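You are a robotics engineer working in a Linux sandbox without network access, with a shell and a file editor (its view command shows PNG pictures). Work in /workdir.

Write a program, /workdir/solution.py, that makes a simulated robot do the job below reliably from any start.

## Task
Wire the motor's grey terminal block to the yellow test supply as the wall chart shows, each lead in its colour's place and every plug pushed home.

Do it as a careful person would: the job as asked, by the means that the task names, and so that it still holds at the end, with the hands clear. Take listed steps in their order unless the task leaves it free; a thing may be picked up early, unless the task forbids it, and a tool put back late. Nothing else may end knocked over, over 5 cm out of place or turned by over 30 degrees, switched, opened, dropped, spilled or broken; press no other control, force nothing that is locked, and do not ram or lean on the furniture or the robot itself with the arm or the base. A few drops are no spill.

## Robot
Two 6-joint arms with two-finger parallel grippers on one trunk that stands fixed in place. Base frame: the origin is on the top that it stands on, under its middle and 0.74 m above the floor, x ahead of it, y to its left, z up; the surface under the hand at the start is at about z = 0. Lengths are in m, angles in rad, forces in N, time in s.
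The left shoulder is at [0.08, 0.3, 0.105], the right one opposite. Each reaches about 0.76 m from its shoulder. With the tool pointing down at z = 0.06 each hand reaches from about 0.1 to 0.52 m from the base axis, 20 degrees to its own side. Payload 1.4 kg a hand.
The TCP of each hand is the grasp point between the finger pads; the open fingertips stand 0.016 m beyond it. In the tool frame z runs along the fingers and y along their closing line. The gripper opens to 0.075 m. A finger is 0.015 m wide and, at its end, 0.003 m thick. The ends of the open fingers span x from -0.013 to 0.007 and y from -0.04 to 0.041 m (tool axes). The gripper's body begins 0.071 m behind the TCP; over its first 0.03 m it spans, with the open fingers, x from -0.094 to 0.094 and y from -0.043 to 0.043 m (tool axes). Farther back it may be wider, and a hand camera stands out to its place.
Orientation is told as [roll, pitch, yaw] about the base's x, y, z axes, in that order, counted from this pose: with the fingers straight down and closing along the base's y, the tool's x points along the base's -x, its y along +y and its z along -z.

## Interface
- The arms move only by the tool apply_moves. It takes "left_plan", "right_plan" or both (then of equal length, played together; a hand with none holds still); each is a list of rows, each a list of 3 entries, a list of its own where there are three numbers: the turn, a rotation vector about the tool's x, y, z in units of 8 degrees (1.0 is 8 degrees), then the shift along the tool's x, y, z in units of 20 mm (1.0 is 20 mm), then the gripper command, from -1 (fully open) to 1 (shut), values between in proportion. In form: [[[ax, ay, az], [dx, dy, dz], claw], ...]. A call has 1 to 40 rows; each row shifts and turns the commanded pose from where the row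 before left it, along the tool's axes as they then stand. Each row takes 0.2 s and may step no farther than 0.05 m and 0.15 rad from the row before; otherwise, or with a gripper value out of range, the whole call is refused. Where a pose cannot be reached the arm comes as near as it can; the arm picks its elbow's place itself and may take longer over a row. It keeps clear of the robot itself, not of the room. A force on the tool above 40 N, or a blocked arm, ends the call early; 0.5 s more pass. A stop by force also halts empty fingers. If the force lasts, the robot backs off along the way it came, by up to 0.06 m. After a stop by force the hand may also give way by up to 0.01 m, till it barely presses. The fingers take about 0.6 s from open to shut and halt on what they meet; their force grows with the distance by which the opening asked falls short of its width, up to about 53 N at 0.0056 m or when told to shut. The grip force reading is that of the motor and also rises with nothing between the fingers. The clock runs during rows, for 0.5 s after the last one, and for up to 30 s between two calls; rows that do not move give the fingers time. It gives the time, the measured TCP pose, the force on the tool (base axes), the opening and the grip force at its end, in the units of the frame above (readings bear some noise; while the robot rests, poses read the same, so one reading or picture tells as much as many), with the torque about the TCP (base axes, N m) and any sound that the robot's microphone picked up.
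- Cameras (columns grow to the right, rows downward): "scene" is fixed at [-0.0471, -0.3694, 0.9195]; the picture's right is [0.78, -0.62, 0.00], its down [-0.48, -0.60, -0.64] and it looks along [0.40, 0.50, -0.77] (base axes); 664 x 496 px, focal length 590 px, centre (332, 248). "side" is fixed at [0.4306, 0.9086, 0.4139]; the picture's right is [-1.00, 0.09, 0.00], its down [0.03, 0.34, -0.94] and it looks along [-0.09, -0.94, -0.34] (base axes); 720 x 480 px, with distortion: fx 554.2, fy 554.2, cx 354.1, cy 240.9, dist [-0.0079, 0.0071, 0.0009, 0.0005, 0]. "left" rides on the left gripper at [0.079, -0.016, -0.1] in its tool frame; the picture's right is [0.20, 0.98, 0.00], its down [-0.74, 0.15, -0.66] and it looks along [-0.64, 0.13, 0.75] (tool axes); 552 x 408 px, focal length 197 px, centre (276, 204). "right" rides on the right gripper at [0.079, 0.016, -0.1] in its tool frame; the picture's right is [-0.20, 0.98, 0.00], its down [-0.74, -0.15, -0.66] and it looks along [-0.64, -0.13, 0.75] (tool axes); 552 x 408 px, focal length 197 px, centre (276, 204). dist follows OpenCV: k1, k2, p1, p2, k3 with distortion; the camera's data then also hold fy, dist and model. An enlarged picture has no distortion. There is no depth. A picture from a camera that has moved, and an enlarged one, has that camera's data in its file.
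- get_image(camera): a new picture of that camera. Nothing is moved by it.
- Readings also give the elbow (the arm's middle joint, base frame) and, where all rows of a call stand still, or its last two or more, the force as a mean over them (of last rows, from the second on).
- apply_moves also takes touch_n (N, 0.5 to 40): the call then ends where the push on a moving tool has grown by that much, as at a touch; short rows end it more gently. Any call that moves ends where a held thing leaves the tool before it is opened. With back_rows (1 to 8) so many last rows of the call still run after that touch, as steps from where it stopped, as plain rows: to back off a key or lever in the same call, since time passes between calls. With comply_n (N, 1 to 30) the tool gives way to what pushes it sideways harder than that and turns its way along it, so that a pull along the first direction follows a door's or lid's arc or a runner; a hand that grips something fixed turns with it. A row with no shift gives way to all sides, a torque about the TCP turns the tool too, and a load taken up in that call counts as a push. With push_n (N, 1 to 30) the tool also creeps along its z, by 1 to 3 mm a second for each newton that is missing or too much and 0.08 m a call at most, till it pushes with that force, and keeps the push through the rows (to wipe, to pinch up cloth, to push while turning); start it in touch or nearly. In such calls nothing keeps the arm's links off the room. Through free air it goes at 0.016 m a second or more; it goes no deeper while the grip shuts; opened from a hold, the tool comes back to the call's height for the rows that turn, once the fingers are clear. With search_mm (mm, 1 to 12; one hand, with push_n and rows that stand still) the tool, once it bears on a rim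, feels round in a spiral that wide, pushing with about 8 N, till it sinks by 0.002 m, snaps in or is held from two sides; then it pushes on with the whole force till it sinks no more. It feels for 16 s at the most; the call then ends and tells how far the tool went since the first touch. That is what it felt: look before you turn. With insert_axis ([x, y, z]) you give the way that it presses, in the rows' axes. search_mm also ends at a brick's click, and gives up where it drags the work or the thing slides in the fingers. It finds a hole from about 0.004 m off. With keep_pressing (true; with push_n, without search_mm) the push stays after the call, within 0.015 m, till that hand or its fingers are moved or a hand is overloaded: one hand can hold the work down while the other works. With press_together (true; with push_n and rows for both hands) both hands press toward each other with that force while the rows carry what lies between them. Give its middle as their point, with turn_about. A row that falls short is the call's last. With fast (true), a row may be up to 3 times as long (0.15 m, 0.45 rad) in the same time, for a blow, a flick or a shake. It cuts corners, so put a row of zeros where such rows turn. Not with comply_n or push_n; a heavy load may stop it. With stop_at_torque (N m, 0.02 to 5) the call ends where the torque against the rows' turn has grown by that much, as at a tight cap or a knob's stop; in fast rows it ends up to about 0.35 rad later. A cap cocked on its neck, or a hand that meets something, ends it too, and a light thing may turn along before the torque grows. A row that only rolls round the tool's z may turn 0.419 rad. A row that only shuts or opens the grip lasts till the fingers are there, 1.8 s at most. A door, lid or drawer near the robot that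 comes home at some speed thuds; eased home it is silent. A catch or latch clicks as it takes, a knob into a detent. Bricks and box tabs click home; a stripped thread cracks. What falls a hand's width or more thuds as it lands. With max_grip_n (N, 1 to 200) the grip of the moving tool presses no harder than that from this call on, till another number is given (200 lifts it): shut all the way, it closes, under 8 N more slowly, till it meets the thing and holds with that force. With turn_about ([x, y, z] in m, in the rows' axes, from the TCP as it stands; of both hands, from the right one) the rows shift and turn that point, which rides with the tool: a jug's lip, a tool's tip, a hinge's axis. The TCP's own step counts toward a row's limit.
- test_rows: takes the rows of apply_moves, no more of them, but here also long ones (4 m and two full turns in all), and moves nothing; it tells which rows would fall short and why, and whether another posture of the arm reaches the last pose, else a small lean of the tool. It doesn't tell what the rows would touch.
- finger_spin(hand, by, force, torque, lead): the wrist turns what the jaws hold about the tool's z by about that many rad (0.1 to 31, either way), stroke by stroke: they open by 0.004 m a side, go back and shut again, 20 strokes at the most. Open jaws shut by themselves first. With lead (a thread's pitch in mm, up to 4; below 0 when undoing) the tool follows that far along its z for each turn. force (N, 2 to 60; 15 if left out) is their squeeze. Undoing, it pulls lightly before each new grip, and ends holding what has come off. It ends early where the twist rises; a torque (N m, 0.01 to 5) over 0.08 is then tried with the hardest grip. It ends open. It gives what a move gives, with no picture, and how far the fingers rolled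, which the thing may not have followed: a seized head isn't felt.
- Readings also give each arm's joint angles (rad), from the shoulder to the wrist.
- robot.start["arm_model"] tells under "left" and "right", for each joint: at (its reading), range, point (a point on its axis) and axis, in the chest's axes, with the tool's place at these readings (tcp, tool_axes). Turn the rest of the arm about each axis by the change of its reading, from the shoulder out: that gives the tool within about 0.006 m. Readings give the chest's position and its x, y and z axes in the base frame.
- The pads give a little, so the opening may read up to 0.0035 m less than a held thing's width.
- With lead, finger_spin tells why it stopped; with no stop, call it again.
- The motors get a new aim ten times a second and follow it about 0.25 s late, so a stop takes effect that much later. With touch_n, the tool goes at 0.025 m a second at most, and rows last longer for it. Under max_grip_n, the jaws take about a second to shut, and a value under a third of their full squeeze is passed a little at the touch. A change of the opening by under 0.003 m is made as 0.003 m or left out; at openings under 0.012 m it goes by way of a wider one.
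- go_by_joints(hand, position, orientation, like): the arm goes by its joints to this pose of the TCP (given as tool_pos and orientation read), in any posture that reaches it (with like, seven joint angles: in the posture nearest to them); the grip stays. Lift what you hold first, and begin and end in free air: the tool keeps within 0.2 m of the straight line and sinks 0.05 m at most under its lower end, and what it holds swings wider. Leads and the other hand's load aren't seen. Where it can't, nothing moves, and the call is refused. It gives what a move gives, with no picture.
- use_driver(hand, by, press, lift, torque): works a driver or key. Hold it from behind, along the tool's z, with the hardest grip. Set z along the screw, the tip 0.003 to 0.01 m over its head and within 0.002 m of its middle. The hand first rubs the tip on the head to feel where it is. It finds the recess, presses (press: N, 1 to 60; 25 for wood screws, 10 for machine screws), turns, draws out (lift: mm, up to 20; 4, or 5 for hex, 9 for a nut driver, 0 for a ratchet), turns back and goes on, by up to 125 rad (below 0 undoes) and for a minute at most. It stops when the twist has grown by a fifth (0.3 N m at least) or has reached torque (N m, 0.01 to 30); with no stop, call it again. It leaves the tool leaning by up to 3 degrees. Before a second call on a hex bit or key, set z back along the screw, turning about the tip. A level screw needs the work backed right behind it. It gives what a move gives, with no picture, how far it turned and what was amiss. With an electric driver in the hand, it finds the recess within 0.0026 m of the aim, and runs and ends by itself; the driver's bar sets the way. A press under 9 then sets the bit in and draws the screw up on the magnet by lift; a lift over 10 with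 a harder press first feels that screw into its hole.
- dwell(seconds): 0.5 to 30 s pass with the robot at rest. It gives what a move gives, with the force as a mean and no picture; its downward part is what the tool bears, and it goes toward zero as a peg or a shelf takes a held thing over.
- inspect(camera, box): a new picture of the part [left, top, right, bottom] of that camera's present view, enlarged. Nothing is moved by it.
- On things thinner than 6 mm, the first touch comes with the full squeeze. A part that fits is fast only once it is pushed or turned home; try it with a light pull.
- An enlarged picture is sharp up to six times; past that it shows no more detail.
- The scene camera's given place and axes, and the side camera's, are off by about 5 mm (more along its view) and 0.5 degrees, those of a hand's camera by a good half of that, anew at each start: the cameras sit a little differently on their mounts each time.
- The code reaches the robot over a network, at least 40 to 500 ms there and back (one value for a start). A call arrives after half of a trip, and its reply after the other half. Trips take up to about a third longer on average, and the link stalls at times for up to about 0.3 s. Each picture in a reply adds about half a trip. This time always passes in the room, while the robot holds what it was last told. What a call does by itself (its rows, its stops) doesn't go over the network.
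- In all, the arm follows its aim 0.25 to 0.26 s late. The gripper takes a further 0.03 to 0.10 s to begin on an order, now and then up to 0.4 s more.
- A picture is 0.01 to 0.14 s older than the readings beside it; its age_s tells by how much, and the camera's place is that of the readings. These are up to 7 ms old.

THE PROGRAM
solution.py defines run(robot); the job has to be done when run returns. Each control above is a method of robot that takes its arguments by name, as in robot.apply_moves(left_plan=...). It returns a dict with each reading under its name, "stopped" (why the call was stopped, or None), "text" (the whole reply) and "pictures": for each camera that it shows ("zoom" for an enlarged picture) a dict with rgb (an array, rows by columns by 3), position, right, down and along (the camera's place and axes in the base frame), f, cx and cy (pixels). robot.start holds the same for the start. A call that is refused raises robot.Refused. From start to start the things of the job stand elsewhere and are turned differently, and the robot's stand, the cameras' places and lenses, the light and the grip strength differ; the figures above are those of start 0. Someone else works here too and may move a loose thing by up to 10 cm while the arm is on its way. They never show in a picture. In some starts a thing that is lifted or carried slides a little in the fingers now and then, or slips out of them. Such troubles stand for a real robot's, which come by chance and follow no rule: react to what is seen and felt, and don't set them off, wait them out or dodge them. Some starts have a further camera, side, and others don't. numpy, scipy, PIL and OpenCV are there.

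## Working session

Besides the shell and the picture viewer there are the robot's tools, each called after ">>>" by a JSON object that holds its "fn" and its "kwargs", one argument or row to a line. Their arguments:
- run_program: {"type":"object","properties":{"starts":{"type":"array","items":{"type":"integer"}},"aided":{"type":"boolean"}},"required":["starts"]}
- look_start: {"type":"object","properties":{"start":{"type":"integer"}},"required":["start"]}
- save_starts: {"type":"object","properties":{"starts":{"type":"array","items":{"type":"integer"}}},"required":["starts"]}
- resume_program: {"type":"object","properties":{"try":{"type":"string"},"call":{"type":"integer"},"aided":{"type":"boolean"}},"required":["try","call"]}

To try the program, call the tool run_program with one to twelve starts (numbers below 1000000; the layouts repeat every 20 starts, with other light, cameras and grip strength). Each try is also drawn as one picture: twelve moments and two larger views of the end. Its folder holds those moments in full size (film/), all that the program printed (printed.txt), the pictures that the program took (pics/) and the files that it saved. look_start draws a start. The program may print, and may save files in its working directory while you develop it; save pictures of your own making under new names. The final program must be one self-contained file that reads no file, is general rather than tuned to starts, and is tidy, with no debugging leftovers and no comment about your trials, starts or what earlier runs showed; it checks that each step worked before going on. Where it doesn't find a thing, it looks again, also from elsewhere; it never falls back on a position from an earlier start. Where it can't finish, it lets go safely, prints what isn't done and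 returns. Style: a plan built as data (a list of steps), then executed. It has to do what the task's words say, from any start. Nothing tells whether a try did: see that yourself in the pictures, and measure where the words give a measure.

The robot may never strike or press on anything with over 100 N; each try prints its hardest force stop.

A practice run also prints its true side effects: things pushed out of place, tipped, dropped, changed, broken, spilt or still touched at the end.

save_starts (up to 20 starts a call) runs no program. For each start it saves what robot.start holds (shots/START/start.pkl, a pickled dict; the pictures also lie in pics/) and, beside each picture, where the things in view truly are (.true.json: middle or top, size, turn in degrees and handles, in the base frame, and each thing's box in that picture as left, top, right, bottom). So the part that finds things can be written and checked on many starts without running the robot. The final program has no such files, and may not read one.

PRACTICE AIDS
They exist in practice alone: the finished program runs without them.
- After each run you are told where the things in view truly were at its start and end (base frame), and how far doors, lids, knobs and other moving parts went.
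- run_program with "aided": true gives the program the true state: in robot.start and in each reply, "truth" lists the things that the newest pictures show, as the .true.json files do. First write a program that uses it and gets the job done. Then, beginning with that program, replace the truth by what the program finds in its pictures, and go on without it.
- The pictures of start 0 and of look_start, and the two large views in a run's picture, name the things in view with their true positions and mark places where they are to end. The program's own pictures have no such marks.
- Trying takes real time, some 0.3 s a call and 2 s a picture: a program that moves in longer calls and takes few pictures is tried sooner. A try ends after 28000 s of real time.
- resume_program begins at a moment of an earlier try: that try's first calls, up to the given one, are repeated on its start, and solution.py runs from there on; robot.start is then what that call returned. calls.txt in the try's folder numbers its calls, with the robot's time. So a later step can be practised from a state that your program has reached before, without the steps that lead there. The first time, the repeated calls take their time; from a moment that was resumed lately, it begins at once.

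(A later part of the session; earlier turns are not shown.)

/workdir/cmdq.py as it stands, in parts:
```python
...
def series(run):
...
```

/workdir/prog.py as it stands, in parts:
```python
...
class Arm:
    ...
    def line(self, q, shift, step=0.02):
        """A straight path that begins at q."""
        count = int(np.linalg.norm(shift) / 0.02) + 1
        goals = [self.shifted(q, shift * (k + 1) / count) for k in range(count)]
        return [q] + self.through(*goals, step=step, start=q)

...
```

```bash
cd /workdir; cat calls.py cmdq.py fits.py; sed -n '/^\[232 /,/^\[291 /p' runs/020_start20/dev.txt | cut -c1-170
```

```text
import sys,harness,numpy as np
c=harness.load(sys.argv[1])
for k in range(int(sys.argv[2]),int(sys.argv[3])+1):
    n,kw,r=c[k]
    if 'left_tool_pos' in r: print(k,n[:5],len(kw.get('left_plan',[])),kw.get('max_grip_n',''),(np.array(r['left_tool_pos'])*1e3).round(1),np.degrees(r['left_orientation']).round(1),'F',np.array(r['left_ft_force']),'w%.4f g%.1f'%(r['left_grip_width'],r['left_gripper_force']))
"""measured minus commanded joints (mrad): python3 cmd.py run lo hi"""
import sys,harness,numpy as np
from prog import *
class R: start=None
def series(run):
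    c=harness.load(run); arm=Arm(R,'left'); P=A=None
    for k,(n,kw,r) in enumerate(c):
        if n=='go_by_joints' and kw['hand']=='left':
            P=np.array(kw['position']); A=Rotation.from_euler('xyz',kw['orientation']).as_matrix()@HANG
        if n=='apply_moves':
            for a,d,g in kw.get('left_plan',[]):
                P=P+A@np.array(d)*0.02; A=A@from_vector(np.array(a)*np.radians(8))
        if P is not None and 'left_tool_pos' in r:
            arm.reply=r; p,a=arm.read_pose(); q=arm.inverse(p,a); qc=arm.inverse(P,A)
            yield k,n,kw,r,p,P,q,qc
if __name__=='__main__':
    for k,n,kw,r,p,P,q,qc in series(sys.argv[1]):
        if int(sys.argv[2])<=k<=int(sys.argv[3]): print(k,len(kw.get('left_plan',[])),'p',(p*1e3).round(1),'dp',((p-P)*1e3).round(1),'q',q.round(2),'dq',((q-qc)*1e3).round().astype(int),'F',np.array(r['left_ft_force']))
"""draw logged fits: python3 fits.py run kinds [from to]"""
import sys,pickle,harness,cv2,numpy as np
from solution import *
def tile(ims,cols,out='v/a.png',scale=1):
    ims=[cv2.resize(i,None,fx=scale,fy=scale,interpolation=cv2.INTER_AREA) for i in ims]
    h=max(i.shape[0] for i in ims); w=max(i.shape[1] for i in ims); W=np.zeros((h*((len(ims)+cols-1)//cols),w*cols,3),np.uint8)
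    for k,i in enumerate(ims): W[k//cols*h:k//cols*h+i.shape[0],k%cols*w:k%cols*w+i.shape[1]]=i
    cv2.imwrite(out,W[...,::-1])
def dots(im,v,P,c=(255,0,255)):
    for u in v.project(np.atleast_2d(P)): cv2.circle(im,tuple(int(np.clip(x,-999,2000)*8) for x in u),9,c,-1,cv2.LINE_AA,3)
def draw(v,p):
    im=v.rgb.copy()
    for e in (flanks(v.place,p.along(0),p.along(BODY_LENGTH),BODY_RADIUS,9),cap(v.place,p.along(0),-p.axis,BODY_RADIUS,7),cap(v.place,p.along(BODY_LENGTH),p.axis,BODY_RADIUS,7),flanks(v.place,p.along(.039),p.along(.046),PIN_RADIUS,3),cap(v.place,p.tip(),p.axis,TIP_RADIUS,3)): dots(im,v,e[0])
    if p.boss is not None: dots(im,v,p.outlet())
    return im
class Run:
    def __init__(s,run):
        s.calls=harness.load(run); s.files=harness.pic_files(run,s.calls); s.pics=[c[2]['pictures']['zoom'] for c in s.calls if c[0]=='inspect']; s.fits=[]
        with open(run+'/fits.pkl','rb') as f:
            while 1:
                try: s.fits.append(pickle.load(f))
                except EOFError: break
    def view(s,no,place=None,axes=None):
        v=View(dict(s.pics[no],rgb=cv2.imread(s.files[no])[...,::-1].copy())); v.no=no
        return v if place is None else v.moved(place,axes)
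def label(im,t):
    im=np.ascontiguousarray(im); cv2.putText(im,t,(3,20),0,0.7,(0,0,0),4); cv2.putText(im,t,(3,20),0,0.7,(255,255,255),1); return im
if __name__=='__main__':
    ims=[]; lo,hi=(int(sys.argv[3]),int(sys.argv[4])) if len(sys.argv)>3 else (0,9999)
    for run in sys.argv[1].split(','):
      R=Run(run)
      if sys.argv[2]=='pics': ims+=[label(R.view(k).rgb,str(k)) for k in range(lo,min(hi+1,len(R.pics)))]
      for name,vs,r,q in R.fits:
        if name in sys.argv[2].split(',') and lo<=vs[-1][0]<=hi:
            v=R.view(*vs[-1])
            if name=='fit_socket': im=v.rgb.copy(); dots(im,v,r+DISC_RADIUS*level(np.arange(16)*np.pi/8))
            else: im=draw(v,Plug(*r))
            ims.append(label(im[:,110:-110],'%d %.2f'%(v.no,q)))
    n=len(ims); w=ims[0].shape[1]; sc=min(1,(1800*1100/(n*w*408))**.5); tile(ims,int(1800/(w*sc)),scale=sc)
[232 t363 p101]   fit_held ((V100) (.) .) -> (Held(a16.8 rear[-1.9  0.1  7.8] tip[12.2  0.7 54.7]) 0.6004) 
[233 t363 p102]   fit_socket (V101 [0.3569 0.277  0.0547] 0.006) -> ([0.3575 0.2758 0.0547] 0.6668257) 
[235 t366 p103]   fit_held ((V100 V102) (. .) .) -> (Held(a16.2 rear[-1.6  0.6  8. ] tip[12.1  0.6 55. ]) 0.6007) 
[236 t366 p104]   fit_socket (V103 [0.3575 0.2758 0.0547] 0.006) -> ([0.3571 0.2755 0.0547] 0.6941003) 
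[244 t373 p104]   trim () -> True at [ 2.  -4.6 20.3]
[246 t376 p104]   nod () -> None at [356.9 270.   -1.5]
[247 t376 p105]   fit_held ((V100 V102 V104) (. . .) .) -> (Held(a16.1 rear[-1.5  0.7  7.9] tip[12.1  0.6 55. ]) 0.5254) 
[247 t376 p105]   > peck ([0.3571 0.2755 0.0547] [-0.0001  0.001   0.    ])
[247 t376 p105]    nod () -> None at [356.9 269.9  -1.5]
[248 t376 p106]    fit_socket (V105 [0.3571 0.2755 0.0547] 0.006) -> ([0.3573 0.2749 0.0547] 0.89988965) 
[256 t384 p106]    trim () -> True at [ 1.1 -4.4  7.5]
[257 t384 p107]    fit_socket (V106 [0.3573 0.2749 0.0547] 0.006) -> ([0.3571 0.2748 0.0547] 0.9343884) 
[265 t392 p107]    trim () -> True at [ 1.8 -4.2 10.5]
[266 t392 p108]    fit_socket (V107 [0.3571 0.2748 0.0547] 0.006) -> ([0.3571 0.2745 0.0547] 1.0) 
[274 t399 p108]    trim () -> True at [ 1.4 -5.4 15. ]
[275 t401 p108]    nod () -> None at [355.5 271.    2.3]
[280 t406 p109]    push ((8 13 16 16)) -> False tip [ -3.3 -15.1  -9.5] F [-0.6, -1.5, 10.9]
[286 t414 p109]    push ((20 24 27 30 32)) -> False tip [-12.6 -38.9 -48.5] F [-2.5, -2.9, 38.0]
[291 t421 p109]    push ((15 6 0 -3 0)) -> False tip [  1.1  -3.3 -32.8] F [-1.2, 0.8, -0.2]
```

```bash
cd /workdir; python3 cmdq.py runs/020_start20 230 291; python3 fits.py runs/020_start20 pics 100 108
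```

```text
230 5 p [365.3 262.3 133.8] dp [-6.6 -4.2 -0.4] q [-0.11  0.04  1.73  1.3   0.23  1.76] dq [-12 -10  11  15  -7  10] F [-2.5 -0.2 -0.8]
231 8 p [366.  262.8 134.2] dp [-1.2 -3.2 -1. ] q [-0.11  0.04  1.73  1.3   0.24  1.76] dq [-10   6  -3   7   0   4] F [ 1.  -0.4  0.7]
234 8 p [366.8 261.7 134.9] dp [-0.3 -2.1 -0.5] q [-0.12  0.03  1.74  1.29  0.25  1.77] dq [-6  4 -3  4 -1  3] F [-0.7  0.6  0.4]
237 1 p [365.2 260.1 134.8] dp [ 0.5 -4.   0.2] q [-0.13  0.03  1.74  1.29  0.26  1.78] dq [-11   1  -1  -2  -4   6] F [-1.8  2.1 -1.3]
238 1 p [365.1 259.2 134.9] dp [-0.5 -3.9  0.1] q [-0.14  0.03  1.74  1.29  0.26  1.78] dq [-7 -2  2 -1 -9  3] F [-0.4  1.  -1.3]
239 1 p [365.2 259.4 135. ] dp [-0.4 -3.8  0. ] q [-0.15  0.03  1.74  1.29  0.28  1.78] dq [ -6  -1   1  -1 -11  -2] F [-0.4  0.5 -0.1]
240 1 p [365.2 258.9 135. ] dp [-0.5 -3.9 -0.1] q [-0.15  0.03  1.74  1.29  0.28  1.78] dq [ -6   1  -1   1 -13   2] F [-1.   1.4 -1. ]
241 1 p [365.3 258.8 135.1] dp [-0.5 -4.  -0.1] q [-0.16  0.03  1.74  1.29  0.3   1.78] dq [ -7  -1   1  -1 -10  -1] F [-2.   1.2 -1.6]
242 1 p [365.3 258.  135.1] dp [-0.4 -3.7 -0.1] q [-0.17  0.03  1.74  1.29  0.3   1.78] dq [-7  0  0  0 -9  3] F [-2.   1.3 -1.2]
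243 1 p [365.  256.6 135.3] dp [ 1.1 -4.7  0.2] q [-0.17  0.03  1.74  1.29  0.31  1.78] dq [ -9   0  -1  -6 -10   1] F [ 0.5  0.3 -0.3]
244 1 p [364.8 255.1 135. ] dp [-0.2 -1.5 -0.3] q [-0.18  0.03  1.74  1.29  0.31  1.79] dq [-5  2 -1  1  1  1] F [-1.4  0.6 -1.3]
245 5 p [365.5 254.2 118.7] dp [-0.6 -2.2  1.4] q [-0.18  0.08  1.74  1.29  0.31  1.79] dq [-8 -6  1  0  0  2] F [-1.5  0.6  0.2]
246 3 p [365.5 253.6 119.7] dp [-0.3 -2.9 -5.6] q [-0.18  0.08  1.74  1.3   0.31  1.79] dq [-10  21  -2   3   1   3] F [ 0.8  0.1 -0.7]
249 1 p [365.  255.3 119.5] dp [-1.5 -3.6 -0.6] q [-0.19  0.08  1.74  1.3   0.33  1.79] dq [ -6   0   1   3 -11   1] F [-2.6  1.3 -2.3]
250 1 p [365.8 254.9 119.9] dp [-2.3 -4.2 -0.1] q [-0.2   0.08  1.74  1.3   0.35  1.79] dq [ -8   0  -1   8 -13   6] F [-0.7  0.6 -0.5]
251 1 p [365.5 256.4 120.1] dp [-1.1 -2.6 -0.2] q [-0.2   0.08  1.74  1.3   0.36  1.79] dq [ -1  -2   2   0 -14  -2] F [-1.7  1.1 -0.8]
252 1 p [365.9 255.4 120.1] dp [-2.  -3.5 -0.4] q [-0.2   0.08  1.74  1.3   0.36  1.79] dq [ -6   1  -1   7 -12   0] F [-0.6  0.5 -0.6]
253 1 p [365.9 254.5 120.4] dp [-0.6 -3.8 -0. ] q [-0.21  0.08  1.74  1.3   0.37  1.79] dq [ -7   0  -1   1 -10   1] F [-0.6  0.  -0.8]
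254 1 p [365.7 254.  120.3] dp [-0.8 -3.4 -0.5] q [-0.22  0.08  1.74  1.3   0.37  1.79] dq [ -5  -1   2  -2 -11  -1] F [-1.6  0.9 -0.4]
255 1 p [365.6 253.  120.6] dp [ 1.1 -4.5 -0. ] q [-0.22  0.08  1.74  1.3   0.38  1.79] dq [ -7   0  -1  -7 -13  -1] F [1.9 0.5 0. ]
256 1 p [365.3 251.3 120.6] dp [-0.3 -1.7  0. ] q [-0.23  0.08  1.74  1.3   0.38  1.79] dq [-5  0  0  0 -1  1] F [-0.6  0.6  0. ]
258 1 p [364.3 252.1 120.8] dp [ 0.4 -3.4 -0.2] q [-0.23  0.08  1.74  1.3   0.39  1.79] dq [-6 -1  1 -5 -9  1] F [-1.4  0.9 -1.7]
259 1 p [364.4 251.8 121. ] dp [-0.7 -3.6 -0.3] q [-0.24  0.08  1.74  1.3   0.4   1.79] dq [ -5   0   0   0 -13   0] F [-1.9  0.7 -1.5]
260 1 p [364.5 251.8 121.3] dp [-0.8 -3.8 -0.3] q [-0.25  0.08  1.74  1.3   0.41  1.8 ] dq [ -7   1   0   1 -11   3] F [-2.6  1.5 -1.7]
261 1 p [364.7 250.5 121.5] dp [-0.5 -4.2 -0.3] q [-0.25  0.08  1.74  1.3   0.42  1.8 ] dq [ -8  -1   1  -2 -10  -1] F [-1.5 -0.1  0. ]
262 1 p [363.8 250.6 121.8] dp [ 0.4 -3.7 -0.2] q [-0.26  0.08  1.74  1.31  0.43  1.8 ] dq [ -5   1  -2  -3 -11   2] F [-1.9  0.8 -1.2]
263 1 p [363.9 250.1 122.1] dp [-0.7 -3.6 -0.3] q [-0.26  0.08  1.74  1.31  0.43  1.8 ] dq [ -4   0  -1   0 -14   1] F [-0.4  1.3 -1.9]
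264 1 p [364.1 249.7 122.3] dp [-0.8 -4.  -0.5] q [-0.27  0.08  1.74  1.31  0.44  1.8 ] dq [ -6   0   1  -1 -14   2] F [-1.8  0.6 -1.3]
265 1 p [364.1 247.8 122.3] dp [-0.  -1.9  0. ] q [-0.27  0.08  1.74  1.31  0.44  1.8 ] dq [-5  1 -1 -1 -2 -1] F [-0.4  1.1 -0.2]
267 1 p [362.7 247.8 122.6] dp [-0.  -3.9 -0.3] q [-0.28  0.08  1.74  1.31  0.45  1.8 ] dq [-8 -1  1 -4 -9  4] F [-1.   1.  -1.1]
268 1 p [363.  247.3 122.9] dp [-0.7 -4.1 -0.5] q [-0.29  0.08  1.74  1.31  0.46  1.8 ] dq [ -5   0   0  -1 -15   0] F [-1.6  1.4 -0.3]
269 1 p [363.4 247.6 123.7] dp [-0.9 -4.2 -0.3] q [-0.3   0.08  1.74  1.31  0.48  1.81] dq [ -9   0  -1   1 -10   3] F [-1.1  0.1 -0.6]
270 1 p [363.  246.3 124.1] dp [ 0.7 -4.5 -0.2] q [-0.3   0.08  1.74  1.31  0.48  1.81] dq [ -8  -2   2  -9 -10   1] F [0.7 0.  0.7]
271 1 p [361.7 246.  124.2] dp [ 0.4 -4.5 -0.6] q [-0.31  0.08  1.74  1.32  0.49  1.81] dq [ -7   1  -1  -5 -12   1] F [-1.1  0.6  0.3]
272 1 p [362.1 245.1 124.9] dp [-0.8 -4.7 -0.3] q [-0.32  0.08  1.74  1.32  0.51  1.81] dq [-10   0   0   0 -10   4] F [-1.   0.7 -0.3]
273 1 p [361.6 244.5 125.4] dp [ 0.1 -4.6 -0.4] q [-0.33  0.08  1.74  1.32  0.51  1.81] dq [ -6   0  -1  -5 -15   0] F [ 0.2  0.8 -0.5]
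274 1 p [361.5 242.4 125. ] dp [-0.1 -2.1 -0.4] q [-0.33  0.08  1.74  1.32  0.51  1.81] dq [-6  1  0 -1 -1  1] F [-2.3  3.1 -0.9]
275 6 p [362.  242.1 106.4] dp [-0.  -2.2  5.8] q [-0.33  0.15  1.74  1.33  0.51  1.81] dq [ -7 -17  -4   3   0   2] F [-2.5  0.9  2.1]
277 3 p [362.  239.9 105.7] dp [ 4.7  5.9 14.7] q [-0.34  0.15  1.74  1.33  0.51  1.82] dq [ -4 -23 -25  20  50   2] F [-0.2 -0.6  6.9]
278 3 p [361.6 239.1 104.8] dp [ 7.7 10.1 23.9] q [-0.34  0.16  1.74  1.32  0.51  1.82] dq [ -6 -40 -39  33  82   5] F [-0.5  0.  10.1]
279 2 p [360.7 234.9 102.4] dp [ 9.   8.9 27.9] q [-0.35  0.16  1.74  1.32  0.49  1.82] dq [-11 -48 -47  38  87   4] F [ 0.2 -0.9 12.9]
280 2 p [359.6 229.3  98.1] dp [ 8.1  3.2 26.4] q [-0.35  0.16  1.75  1.31  0.46  1.82] dq [-14 -44 -49  37  59   4] F [-0.6 -1.5 10.9]
281 3 p [357.  217.1  78.7] dp [ 8.  -9.8 19.1] q [-0.35  0.18  1.79  1.25  0.39  1.81] dq [-28 -37 -37  10  10   9] F [-1.4 -3.3  8.7]
282 5 p [355.4 215.1  69.2] dp [12.1 -8.7 36.8] q [-0.35  0.19  1.83  1.21  0.37  1.81] dq [-28 -60 -83  64  24   7] F [ 0.4 -4.9 22.3]
283 3 p [353.8 215.   65.1] dp [14.6 -6.4 47. ] q [-0.35  0.17  1.86  1.18  0.37  1.81] dq [-28 -94 -85  75  41   5] F [-0.7 -4.  29.5]
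284 3 p [354.  214.8  64.4] dp [18.5 -4.1 55.2] q [-0.35  0.17  1.86  1.17  0.37  1.8 ] dq [ -28 -105 -107   98   61    4] F [-0.4 -4.1 33.2]
285 2 p [353.9 214.8  64.2] dp [20.7 -2.3 58.8] q [-0.35  0.17  1.86  1.17  0.37  1.8 ] dq [ -28 -113 -113  103   74    1] F [-1.2 -4.8 35.9]
286 2 p [353.8 214.7  63.9] dp [22.9 -0.7 61.8] q [-0.35  0.17  1.87  1.17  0.37  1.8 ] dq [ -28 -125 -112  101   88    2] F [-2.5 -2.9 38. ]
287 7 p [356.9 215.9  70.2] dp [  6.  -16.6  37.2] q [-0.35  0.16  1.86  1.17  0.38  1.8 ] dq [-28 -75 -70  63 -31  -1] F [-2.8 -4.8 21.4]
288 5 p [360.3 225.2  70.9] dp [  0.9 -15.6  15.4] q [-0.35  0.16  1.86  1.17  0.44  1.8 ] dq [-28 -33 -30  22 -36   3] F [-2.6 -1.2  8.9]
289 3 p [364.2 239.3  72.9] dp [-0.  -7.2  4.1] q [-0.33  0.16  1.86  1.17  0.49  1.79] dq [-11 -11  -8   3 -21  -2] F [-0.5  0.4  0. ]
290 3 p [364.8 243.7  75.7] dp [-1.6 -5.7 -2.4] q [-0.33  0.16  1.85  1.18  0.52  1.8 ] dq [-13   2   5  -5 -12   4] F [-1.6  1.2 -1.5]
291 2 p [364.5 243.   76.4] dp [ 0.4 -3.5  0.6] q [-0.33  0.16  1.84  1.19  0.52  1.8 ] dq [-13  -2   1  -4   4   6] F [-1.2  0.8 -0.2]
```

View /workdir/v/a.png

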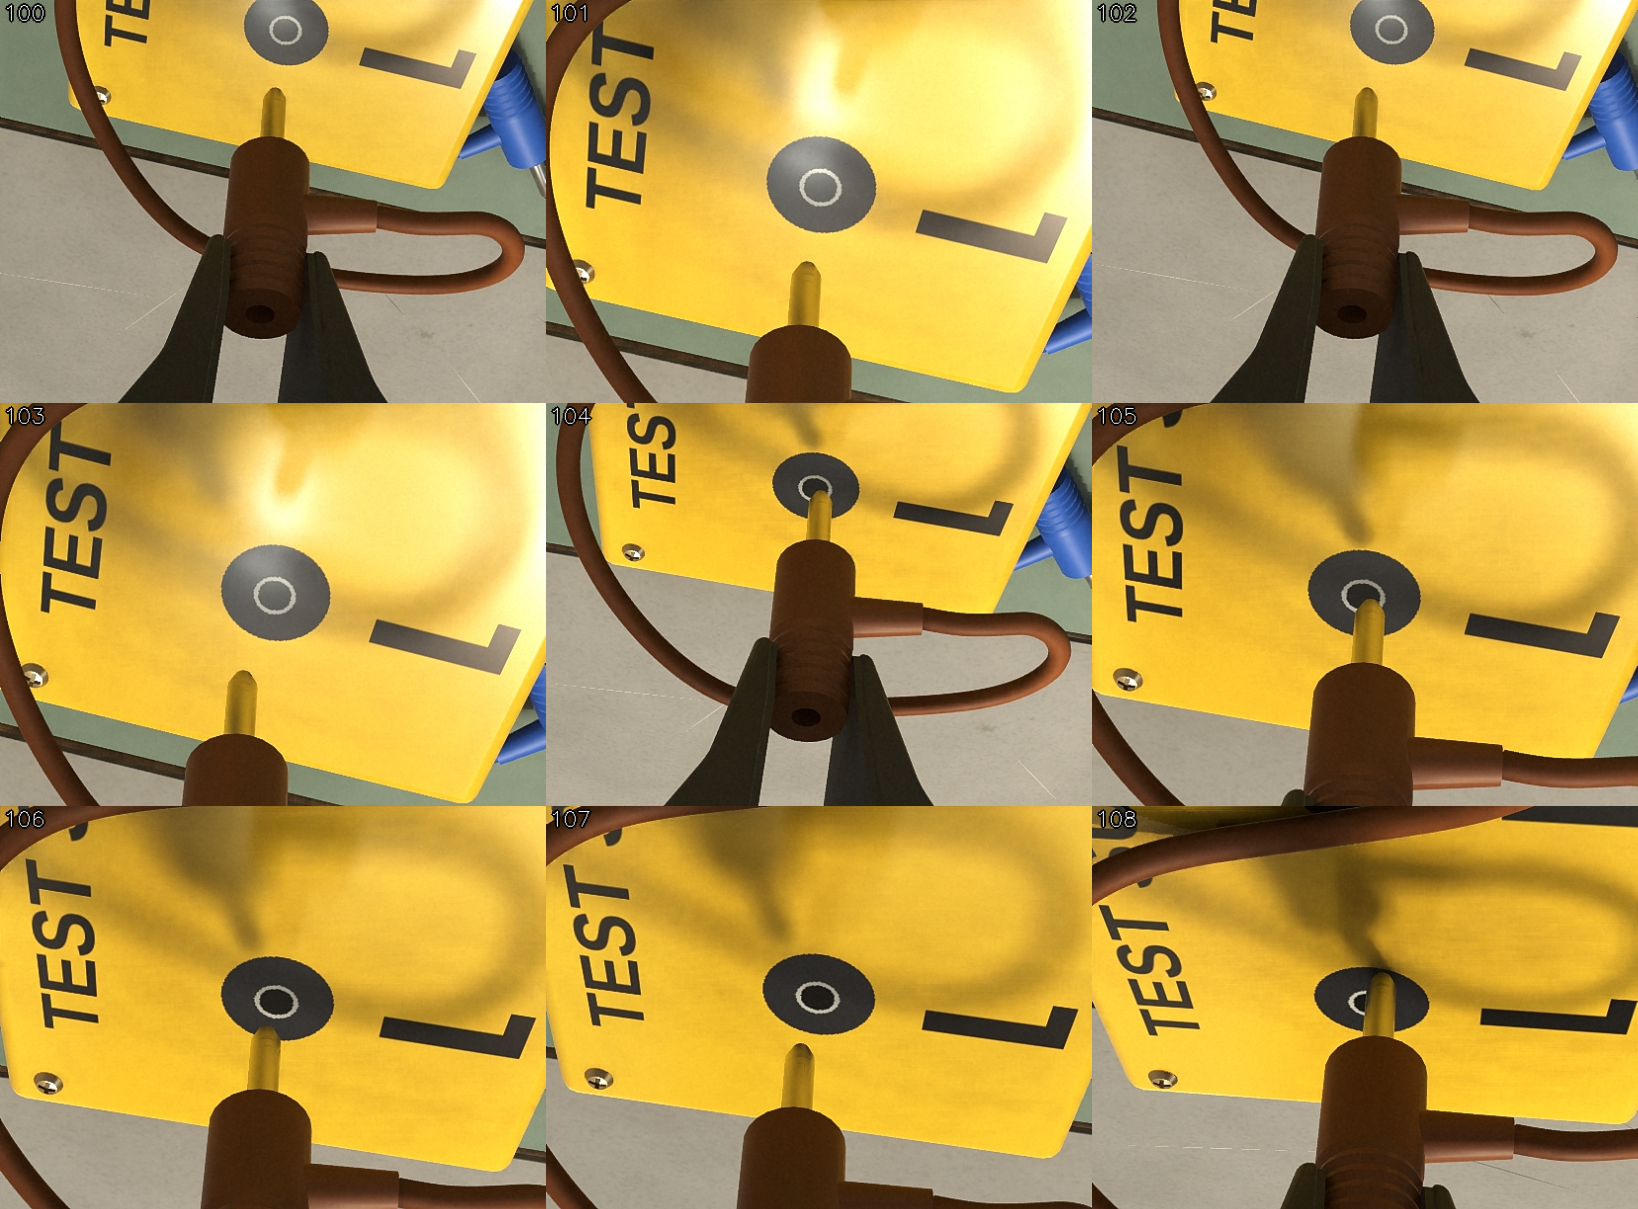

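```bash
cd /workdir; for r in 020_start20 020_start21 020_start22 020_start25 016_start20 016_start29 018_start25; do echo $r $(stat -c %y runs/$r/solution.py | cut -c12-19) $(stat -c %y runs/$r/dev.txt | cut -c12-19) $(tail -1 runs/$r/dev.txt); done
cat > t14.py <<'E'
import sys,numpy as np
from cmdq import *
for run in sys.argv[1:]:
    print(run); L=[]
    for k,n,kw,r,p,P,q,qc in series('runs/'+run):
        pl=kw.get('left_plan',[])
        if len(pl)>=8:
            d=np.array([x[1] for x in pl[-7:]]); 
            if (np.sum(d[1:]*d[:-1],1)<0).all(): L.append(np.r_[k,q,(q-qc)*1e3])
    L=np.array(L); print(len(L),'mean',L[:,7:].mean(0).round(1),'std',L[:,7:].std(0).round(1))
    for l in L[::4]: print('  ',int(l[0]),l[1:7].round(1),l[7:].round().astype(int))
E
python3 t14.py 020_start20 020_start21 020_start22 020_start25
```

```text
020_start20 15:16:32 16:46:46 [2435 t3099 p595] END
020_start21 15:16:33 16:40:06 [2211 t3092 p560] END
020_start22 15:16:33 16:44:12 [2065 t3067 p512] END
020_start25 15:16:33 16:42:06 [2233 t3042 p615] END
016_start20 13:43:58 13:47:00 [107 t165 p49] touch [0.2 0.13 0. ] 0.018360391497801637 [-0.3, -0.4, 10.0]
016_start29 13:44:18 13:47:10 [105 t176 p48] touch [0.2 0.13 0. ] 0.016209261444761147 [-0.3, 0.1, 8.3]
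018_start25 14:13:34 14:46:25 [875 t1239 p275] {'brown': [[137, 24], [270, -40]], 'blue': [], 'black': [[277, 68]], 'green': [[131, 320], [410, 294], [133, 300]]}
020_start20
34 mean [-6.2  6.4  1.1 -3.6  0.5 -0. ] std [4.9 6.2 6.4 5.7 2.9 5.1]
   131 [-1.3  0.3  1.8  0.5  0.1  0.4] [-6  3 -2  4  2  3]
   347 [-0.4 -0.4  2.4  1.  -0.   0.7] [-17  10  -9  -1  -5   9]
   579 [-0.7  0.4  1.4  1.3  0.3  1.8] [ 0 -2  8 -8  3  1]
   748 [-0.7  0.3  1.5  1.2 -0.2 -0.8] [-6  2 12 -7  5  4]
   1115 [-0.7  0.4  1.4  1.2 -0.2 -0.8] [ -8   7   6 -13   1  -1]
   1385 [-0.3  0.1  1.7  1.3  0.2  1.7] [ -7   9   2 -10  -2  -1]
   1757 [-1.2  0.1  2.   1.  -0.   1.9] [-5 10 -3 -5  6 -9]
   2077 [-1.4  0.5  1.7  0.9  0.5 -1.4] [ 0 -3  3  0 -1 -3]
   2302 [-0.8  0.5  1.3  0.8 -0.4 -0.6] [-1 -5  9  3 -2 -1]
020_start21
29 mean [ 4.7  0.5 -7.4 14.9 -3.6 -2.8] std [3.  5.8 5.8 6.  2.7 3.3]
   203 [-1.2  0.5  1.5  0.8 -0.1  1.4] [ 3 -1 -5 11 -1 -4]
   433 [-1.2  0.6  1.3  1.3  0.1 -0.6] [ 6 -4  6  6 -4 -1]
   772 [-1.   0.5  1.5  1.2 -0.1  1.2] [  4 -10  -3  11  -3  -4]
   933 [-0.1  0.3  1.5  1.3  0.1  1.4] [  8   6 -11  15  -4  -5]
   1173 [-0.8  0.6  1.   1.   0.1  0.2] [  1  -6 -10  22 -10  -2]
   1532 [-0.   0.4  1.3  1.3 -0.   0.3] [ 6  7 -5 13 -2 -3]
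   1841 [ 0.   0.2  1.5  1.3 -0.4 -1.4] [ 3  8 -7 19 -2  0]
   2175 [-0.  -0.1  2.3  0.9 -0.3  0.3] [  7  -2 -22  29  -2  -4]
020_start22
34 mean [ 0.4  3.3  2.7 -1.1 -0.9  0. ] std [3.8 4.  6.  4.5 2.4 4.1]
   126 [ 1.3  0.6  1.3  1.1 -0.   1.8] [-1  7 -4  2 -1  1]
   299 [ 0.3  0.3  1.5  1.3 -0.2 -1.9] [ 7  7 -5  3 -3 -5]
   482 [0.3 0.2 1.6 1.1 0.3 1.3] [-1 -2  9 -4  3  1]
   683 [0.6 0.5 1.1 1.3 0.1 0.9] [ 1  5 -5  4 -1 -3]
   967 [0.6 0.5 1.2 1.2 0.1 0.5] [ 2  3  7 -2  1  0]
   1250 [-0.1 -0.4  2.5  1.  -0.  -0.8] [-2  0 -1  3  0  4]
   1475 [-0.1  0.2  1.6  1.2  0.1  1.7] [-3  7  3  6  0  0]
   1778 [ 1.1  0.   2.1  0.9 -0.   0.9] [-3  8  6 -8 -1  0]
   1959 [0.6 0.5 1.3 1.  0.2 0.7] [-3  4 14 -8  2  5]
020_start25
38 mean [-3.1  1.9 -1.9  4.2 -0.6  4.5] std [3.7 4.6 7.3 6.4 4.1 3.7]
   123 [-1.8 -0.5  2.5  1.1 -0.1 -1.3] [  3   7 -10   8  -1  -2]
   301 [0.3 0.3 1.5 1.2 0.2 1.2] [-4  7 -1 10 -4  2]
   736 [-0.1  0.1  2.1  1.  -0.1 -1. ] [-6 -5 -8 14 -3  8]
   992 [ 0.2  0.2  1.5  1.3 -0.4 -1.7] [-2  3 -7  9 -4  2]
   1247 [-0.6  0.5  1.2  1.1 -0.3 -1. ] [ -5   7 -23  17  -1   5]
   1521 [ 1.6 -0.3  2.4  1.  -0.1  0.9] [ 4  0  4  2 -1 -5]
   1686 [-0.1 -0.2  2.3  0.6 -0.1 -0. ] [-12   1   5  -3   6  11]
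   1832 [-0.4  0.3  1.5  1.1 -0.3 -1.1] [-11   5   3  -5   9  10]
   2032 [-0.9  0.8  1.   1.3 -0.  -0.2] [-3 11 -4  3  4  4]
   2205 [-0.3  0.3  1.5  1.3  0.1  1.9] [ 1  1  5  4 -4  3]
```

```bash
cd /workdir; cat > t15.py <<'E'
import sys,numpy as np
from cmdq import *
from PIL import Image
W=np.full((4*270,6*300,3),255,np.uint8)
for row,run in enumerate(sys.argv[1:]):
    prev=None; L=[]
    for k,n,kw,r,p,P,q,qc in series('runs/'+run):
        if prev is not None and len(kw.get('left_plan',[]))>3 and p[2]>0.13 and np.abs(q-qc).max()<0.06 and np.abs(q-prev).max()>0.15: L.append(np.r_[q,q-prev,(q-qc)*1e3])
        prev=q
    L=np.array(L); print(run,len(L))
    for j in range(6):
        x=L[:,j]; s=L[:,6+j]; y=L[:,12+j]; ok=np.abs(s)>0.1
        up,dn=y[ok&(s>0)],y[ok&(s<0)]
        print('  j',j,'bias %.1f fric %.1f sd %.1f %.1f'%((np.median(up)+np.median(dn))/2,(np.median(dn)-np.median(up))/2,up.std(),dn.std()))
        ox,oy=j*300,row*270
        cv2.rectangle(W,(ox,oy),(ox+299,oy+269),(0,0,0)); 
        for g in(-20,0,20): cv2.line(W,(ox,oy+135-g*3),(ox+299,oy+135-g*3),(200,200,200))
        for a,b,c in zip(x[ok],y[ok],s[ok]): cv2.circle(W,(int(ox+10+280*(a-x.min())/np.ptp(x)),int(oy+135-3*b)),2,(255,0,0) if c>0 else (0,0,255),-1)
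cv2.imwrite('v/a.png',W[...,::-1])
E
python3 t15.py 020_start20 020_start21 020_start22 020_start25
```

```text
020_start20 157
  j 0 bias -4.2 fric 3.8 sd 9.2 3.8
  j 1 bias 0.3 fric 9.3 sd 5.8 6.8
  j 2 bias 2.2 fric 8.2 sd 7.6 9.0
  j 3 bias -3.2 fric 10.8 sd 6.5 6.7
  j 4 bias -1.0 fric 9.2 sd 2.4 4.1
  j 5 bias -1.7 fric 6.4 sd 8.3 5.8
020_start21 155
  j 0 bias 2.2 fric 4.1 sd 6.6 4.8
  j 1 bias 0.9 fric 10.1 sd 4.4 6.4
  j 2 bias -9.2 fric 11.1 sd 7.9 7.5
  j 3 bias 12.1 fric 9.7 sd 6.5 6.0
  j 4 bias -3.3 fric 6.1 sd 4.9 3.9
  j 5 bias -1.8 fric 7.0 sd 5.0 6.2
020_start22 139
  j 0 bias 0.5 fric 2.3 sd 3.5 6.0
  j 1 bias -1.7 fric 8.4 sd 4.5 5.7
  j 2 bias 3.9 fric 9.0 sd 5.9 6.2
  j 3 bias -1.2 fric 10.8 sd 5.1 5.1
  j 4 bias -1.2 fric 9.5 sd 4.5 3.7
  j 5 bias -0.1 fric 8.7 sd 5.7 5.0
020_start25 182
  j 0 bias -1.4 fric 3.6 sd 9.3 5.9
  j 1 bias -1.4 fric 8.4 sd 5.2 6.5
  j 2 bias -2.9 fric 7.5 sd 7.0 10.6
  j 3 bias 1.4 fric 10.5 sd 6.3 7.5
  j 4 bias 0.7 fric 8.6 sd 6.3 4.7
  j 5 bias 1.4 fric 6.2 sd 7.1 9.5
```

View /workdir/v/a.png

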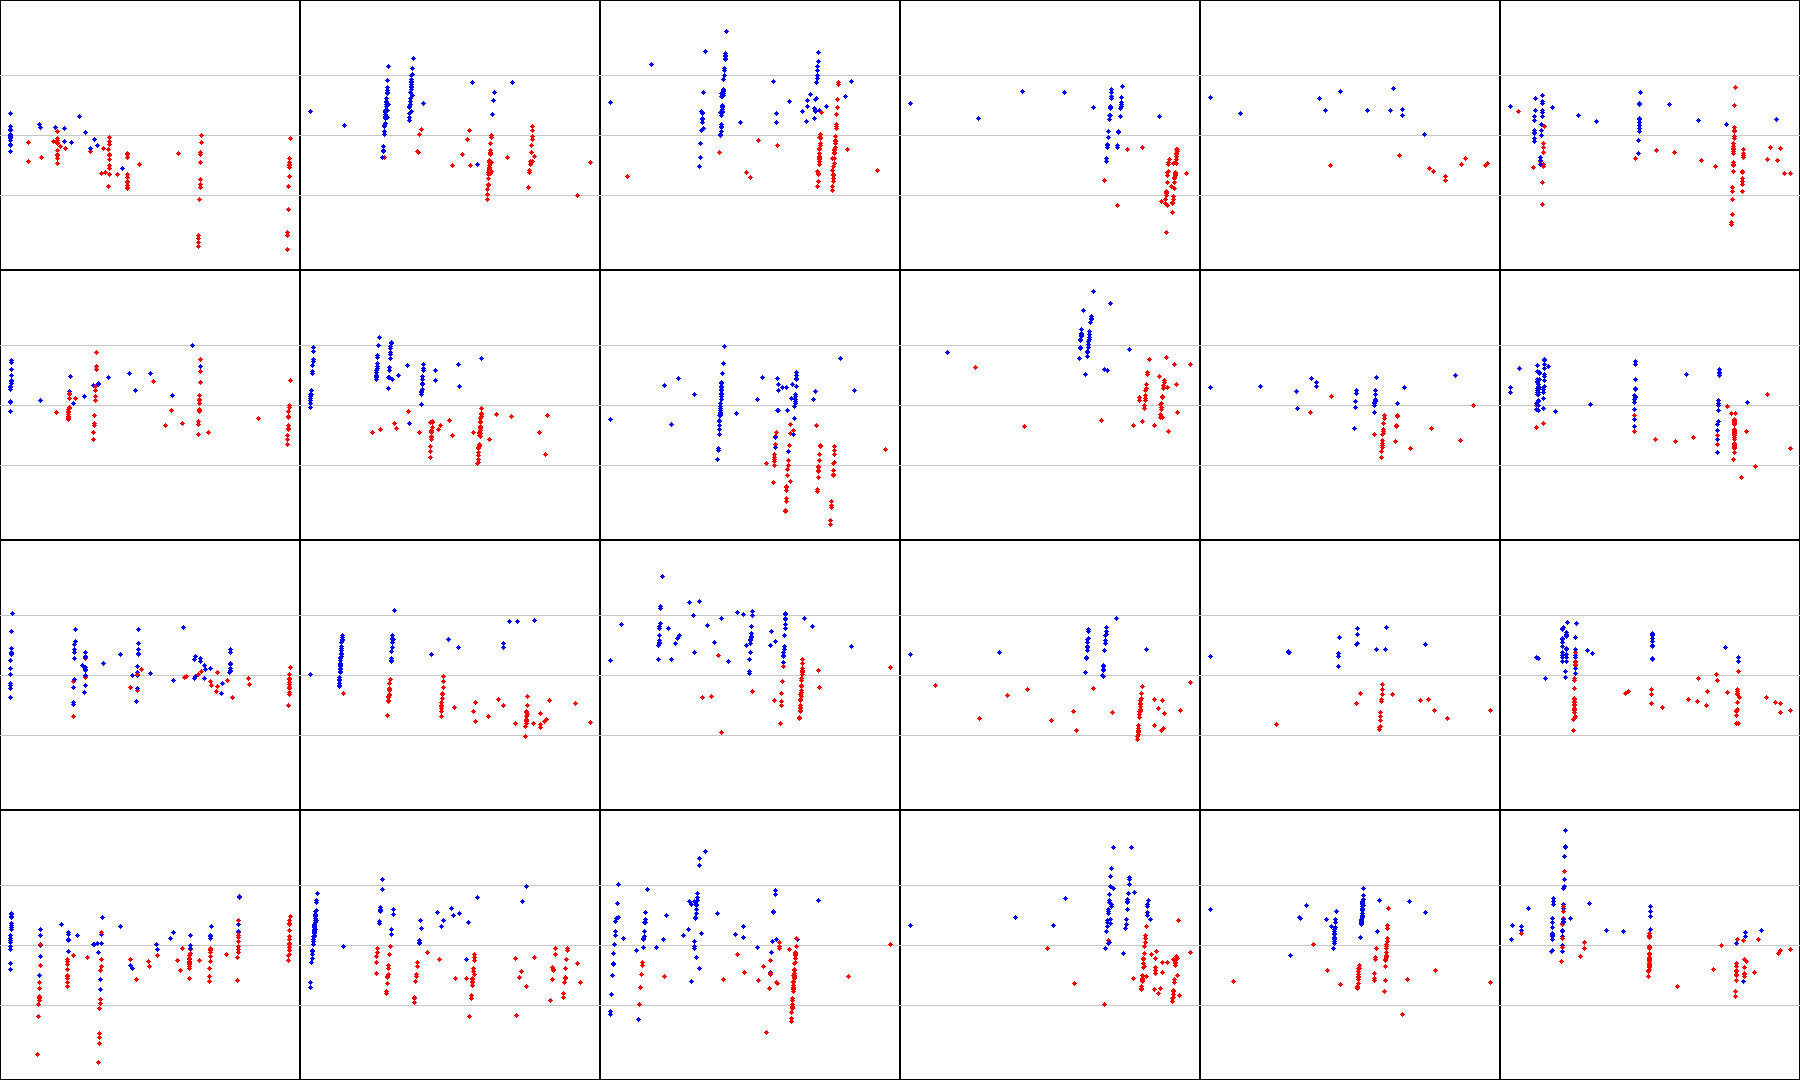

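```bash
cd /workdir; cat > t16.py <<'E'
import sys,numpy as np
from cmdq import *
from collections import defaultdict
for run in sys.argv[1:]:
    prev=None; D=defaultdict(list); pq=None
    for k,n,kw,r,p,P,q,qc in series('runs/'+run):
        if n=='go_by_joints': print('jump',k)
        if prev is not None and np.abs(qc-prev).max()>0.15: D[tuple(np.r_[qc,prev].round(1))].append((k,r['t'],(q-qc)*1e3,(p-P)*1e3))
        prev=qc
    for key in sorted(D,key=lambda k:-len(D[k]))[:4]:
        print(run,np.array(key))
        for k,t,dq,dp in D[key]: print('   ',k,int(t),dq.round().astype(int),dp.round(1))
E
python3 t16.py 020_start20 020_start25
```

```text
jump 2
jump 477
jump 2064
jump 2428
jump 2431
020_start20 [-1.6 -0.3  2.   1.4 -0.   1.2 -1.7  0.2  1.3  1.1  0.  -1.2]
    37 58 [ -5  10 -12  -5   9  -3] [ 0.4 -3.7  0.8]
    86 142 [ -4  15 -15  -6   7 -10] [ 0.4 -4.8  0.9]
    155 250 [ -8   6  -6 -13   8  -6] [-0.2 -3.9 -0. ]
    302 443 [  1  18 -19  -7   5 -18] [ 1.  -5.6  1.2]
    488 676 [ -5   8  -8 -13   9  -9] [ 0.5 -4.5  0.1]
    670 916 [-10   6   2 -18  11  -5] [-0.  -3.4 -2.2]
    1033 1322 [ -9  10  -2 -21   9  -9] [-0.3 -4.9 -1.7]
    1287 1627 [  0   4   3 -22   8 -22] [ 1.6 -4.1 -1.9]
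    1523 1911 [  4  14  -6 -16   9 -30] [ 2.5 -4.7 -1.4]
    1712 2155 [  2   9  -3 -15   8 -27] [ 2.1 -3.6 -1.4]
    1929 2434 [  3  10  -4 -14   8 -29] [ 2.2 -3.7 -1.2]
    2005 2561 [ -5   8  -5 -13   9 -19] [ 0.6 -3.7 -0.6]
    2092 2703 [ -5   6  -6 -14   7  -5] [ 0.1 -4.6  0.1]
020_start20 [-1.  -0.3  2.   1.4 -0.  -1.1 -1.4  0.2  1.3  1.1  0.  -1.2]
    46 70 [-7  8 -8 -9  8  3] [ 2.3 -3.6  0.7]
    95 154 [ -7  10 -14  -5   7  -3] [ 2.6 -4.2  2.1]
    164 261 [ -2  14 -14  -9  10 -17] [ 4.7 -4.6  1.2]
    311 455 [ -9  23 -17  -7  13 -10] [ 4.2 -5.6  0.8]
    497 687 [ -7  11 -13  -5  13  -4] [ 3.4 -3.6  1.8]
    679 927 [ -2   1  -2 -13  10 -16] [ 3.7 -2.8  0.6]
    1042 1334 [ -8   8  -1 -20  12  -6] [ 3.6 -4.6 -1. ]
    1296 1639 [ -3   7   4 -26  12 -16] [ 4.9 -4.5 -1.8]
    1532 1922 [ -3  11  -4 -20  11 -22] [ 5.2 -5.2 -0.6]
    1721 2167 [  1  12  -5 -21  13 -26] [ 6.5 -4.9 -0.5]
    1938 2445 [ -2  16  -3 -23  11 -23] [ 5.6 -5.5 -1.7]
    2014 2572 [ -1   7 -10 -14   9 -23] [ 5.  -4.8  1.5]
    2101 2715 [ -5   8  -9  -8   9 -11] [ 3.2 -3.7  1.2]
020_start20 [-0.9  0.2  1.3  1.1 -0.1  1.4 -1.  -0.3  2.   1.4 -0.  -1.1]
    49 75 [-1 -9  8  7  8 -7] [-1.5  3.4 -0.1]
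    98 159 [ -5 -12  14   9   5  -6] [-4.4  3.8 -1.4]
    167 266 [-6 -6  9  9  5 -5] [-4.   2.4 -1.8]
    314 460 [-8  0  0 15  8 -7] [-4.1  1.7 -2. ]
    500 693 [ -3 -11  10  13   6 -12] [-3.7  4.6 -0.6]
    682 933 [ -6 -13  15   1  10  -8] [-3.3  2.9 -0.7]
    1045 1339 [-10 -18  27  -8   9  -6] [-5.1  2.2 -1.6]
    1299 1645 [ -6 -11  20  -1   5 -13] [-4.2  2.7 -2.9]
    1535 1928 [ -8 -11  19  -3   5 -16] [-4.4  2.  -2.1]
    1724 2172 [ -5  -1   1   5   4 -19] [-2.5  1.  -1.1]
    1941 2451 [ -8  -3   3   6   5 -17] [-3.7  1.  -1. ]
    2017 2578 [-12  -6   3   6   5 -15] [-5.3  0.4  0.3]
    2104 2720 [ -3 -10  10  14   5 -12] [-4.1  4.5 -1.1]
020_start20 [-0.3 -0.2  1.9  1.4 -0.   0.1 -0.9  0.2  1.3  1.1 -0.1  1.4]
    52 79 [ -1   8  -1 -13 -10   3] [ 2.9 -2.8 -1.4]
    101 163 [-6  9 -6 -9 -8 11] [ 2.9 -3.9 -0.4]
    170 270 [-10  18 -13 -10  -6   5] [ 4.8 -4.6 -0.5]
    317 464 [-17  18 -15  -8 -12  14] [ 4.1 -7.2  0.2]
    503 696 [ -2  16  -9 -13  -8   2] [ 5.1 -3.3 -1.1]
    685 936 [ -7   6  -4 -16  -7   6] [ 3.9 -3.9 -0.6]
    1048 1343 [-10   9  -1 -19 -10  10] [ 3.9 -5.3 -1.8]
    1302 1648 [-13  14  -3 -22  -9  10] [ 4.8 -6.  -2.4]
    1538 1931 [ -8  20 -13 -19 -12  -2] [ 6.9 -5.5 -1.1]
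    1727 2176 [-10  25 -17 -19 -10  -2] [ 8.1 -5.9 -1.1]
    1944 2454 [ -7  22 -10 -23 -12  -6] [ 7.3 -5.2 -2.3]
    2020 2581 [-11  18 -13 -20  -9   1] [ 7.  -5.8 -0.7]
    2107 2724 [ -3  11  -4 -12  -8   4] [ 3.6 -3.2 -1.2]
jump 2
jump 1303
jump 2040
020_start25 [-1.4 -0.6  2.   1.3  0.1 -1.1 -1.8 -0.4  1.9  1.1  0.  -1.2]
    481 631 [  0   5 -11 -11 -13  -6] [-1.1 -4.9  3.2]
    556 754 [-20   7  -8 -15  -5   9] [-3.7 -6.4  2.4]
    615 857 [-18   6 -21  -1  -3  13] [-3.3 -4.3  5.4]
    688 973 [-17  11 -18 -10  -2   5] [-2.6 -6.7  4.5]
    760 1090 [-18  11 -21  -4   0   8] [-2.6 -5.7  5. ]
    1149 1547 [-18   8 -22  -5   4  11] [-2.1 -5.3  6.2]
    1314 1776 [-24  -3   2 -11   3   7] [-3.5 -3.6  0.8]
    1470 1992 [-13   3   0 -15  -4   7] [-2.3 -4.6  0.6]
    1754 2421 [-15  17 -13 -15  -4   2] [-2.1 -7.6  2.3]
    1997 2723 [-37  14 -11 -12   8  24] [-4.8 -7.1  2.2]
    2048 2803 [ -7   7  -6 -15  -7  -1] [-1.5 -5.5  1.7]
020_start25 [-1.   0.4  1.2  1.4 -0.1 -0.  -1.4 -0.6  2.   1.3  0.1 -1.1]
    484 636 [ -5  -8   4 -18  10  -5] [ 1.7 -2.6  1.1]
    559 759 [-11 -11   3 -12  12  -3] [-0.5 -2.3  2.5]
    618 861 [-11 -13   8 -15  12   3] [-1.  -2.3  1.8]
    691 977 [-14 -11  -1  -4  14  -1] [-1.8 -1.7  3.6]
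    763 1095 [-13  -1 -25   8  14   4] [-0.5 -3.5  6. ]
    1152 1551 [ -8 -17   2  -6  16  -6] [ 0.3 -0.2  5.1]
    1317 1780 [ -5 -11  11 -19   9  -5] [ 0.8 -1.8  0.7]
    1473 1996 [ -6  -2   2 -12  10  -7] [ 1.  -2.3 -0.3]
    1757 2425 [-10  -8   8 -15  19  -3] [ 0.7 -1.7  0.4]
    2000 2728 [-11  -5   8 -17  15   3] [-0.  -2.6 -0.7]
    2051 2808 [ -5 -16  18 -18  14  -5] [0.7 0.5 0.7]
020_start25 [-1.   0.4  1.1  1.2 -0.1 -0.  -1.   0.4  1.2  1.4 -0.1 -0. ]
    487 638 [-2 22  9  6  8  0] [  0.3   0.7 -12.2]
    562 761 [-8 15  4 12  9  4] [-2.8  0.7 -8.4]
    621 864 [-7 17 -6 23  9  6] [-2.7  1.5 -6.7]
    694 980 [ -8  24 -17  20  10   7] [-1.9 -1.1 -6.1]
    766 1097 [ -7  26 -23  22  12   6] [-0.7 -1.3 -5. ]
    1155 1554 [ -4  22 -22  33   7   0] [-1.5  1.7 -4.6]
    1320 1783 [-4 20  0 15 10  0] [-0.8  1.4 -9.4]
    1476 1999 [-4 18  3  8  9  4] [-0.7  0.4 -8.9]
    1760 2428 [-3 25 -6 15 13 -1] [ 1.   0.6 -9.5]
    2003 2730 [-7 11 14  7 13  6] [-2.1  1.8 -9.1]
    2054 2810 [-4 18  9 14  9  2] [ -1.6   2.4 -10.9]
020_start25 [-0.6 -0.6  2.   1.3  0.1 -1.1 -1.   0.4  1.1  1.2 -0.1 -0. ]
    490 642 [-21  15 -15  -6  -1  22] [ 1.3 -6.5  2.5]
    565 765 [ -5  -2 -14   6  -5   5] [-0.8 -1.6  3.9]
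    624 868 [-29   3 -14  -1   0  33] [-1.4 -6.4  3.6]
    697 984 [-33   1 -24  19   6  33] [-3.9 -4.2  5.5]
    769 1101 [-20  10 -21   1  -4  22] [ 0.2 -5.9  4.3]
    1158 1558 [-31  11 -20   0  -1  29] [-0.5 -7.5  3.8]
    1323 1787 [ -8   6 -14  -2  -4   8] [ 1.  -3.6  3.2]
    1479 2003 [-18   3  -5 -10  -3  19] [ 0.3 -5.3  1.3]
    1763 2432 [ -7  11  -6 -14  -4   5] [ 3.  -4.6  1. ]
    2006 2734 [-39  -2  -3  -7  12  38] [-1.6 -6.2  1.8]
    2057 2814 [  4   8 -12 -10 -15  -2] [ 2.7 -4.   2.7]
```

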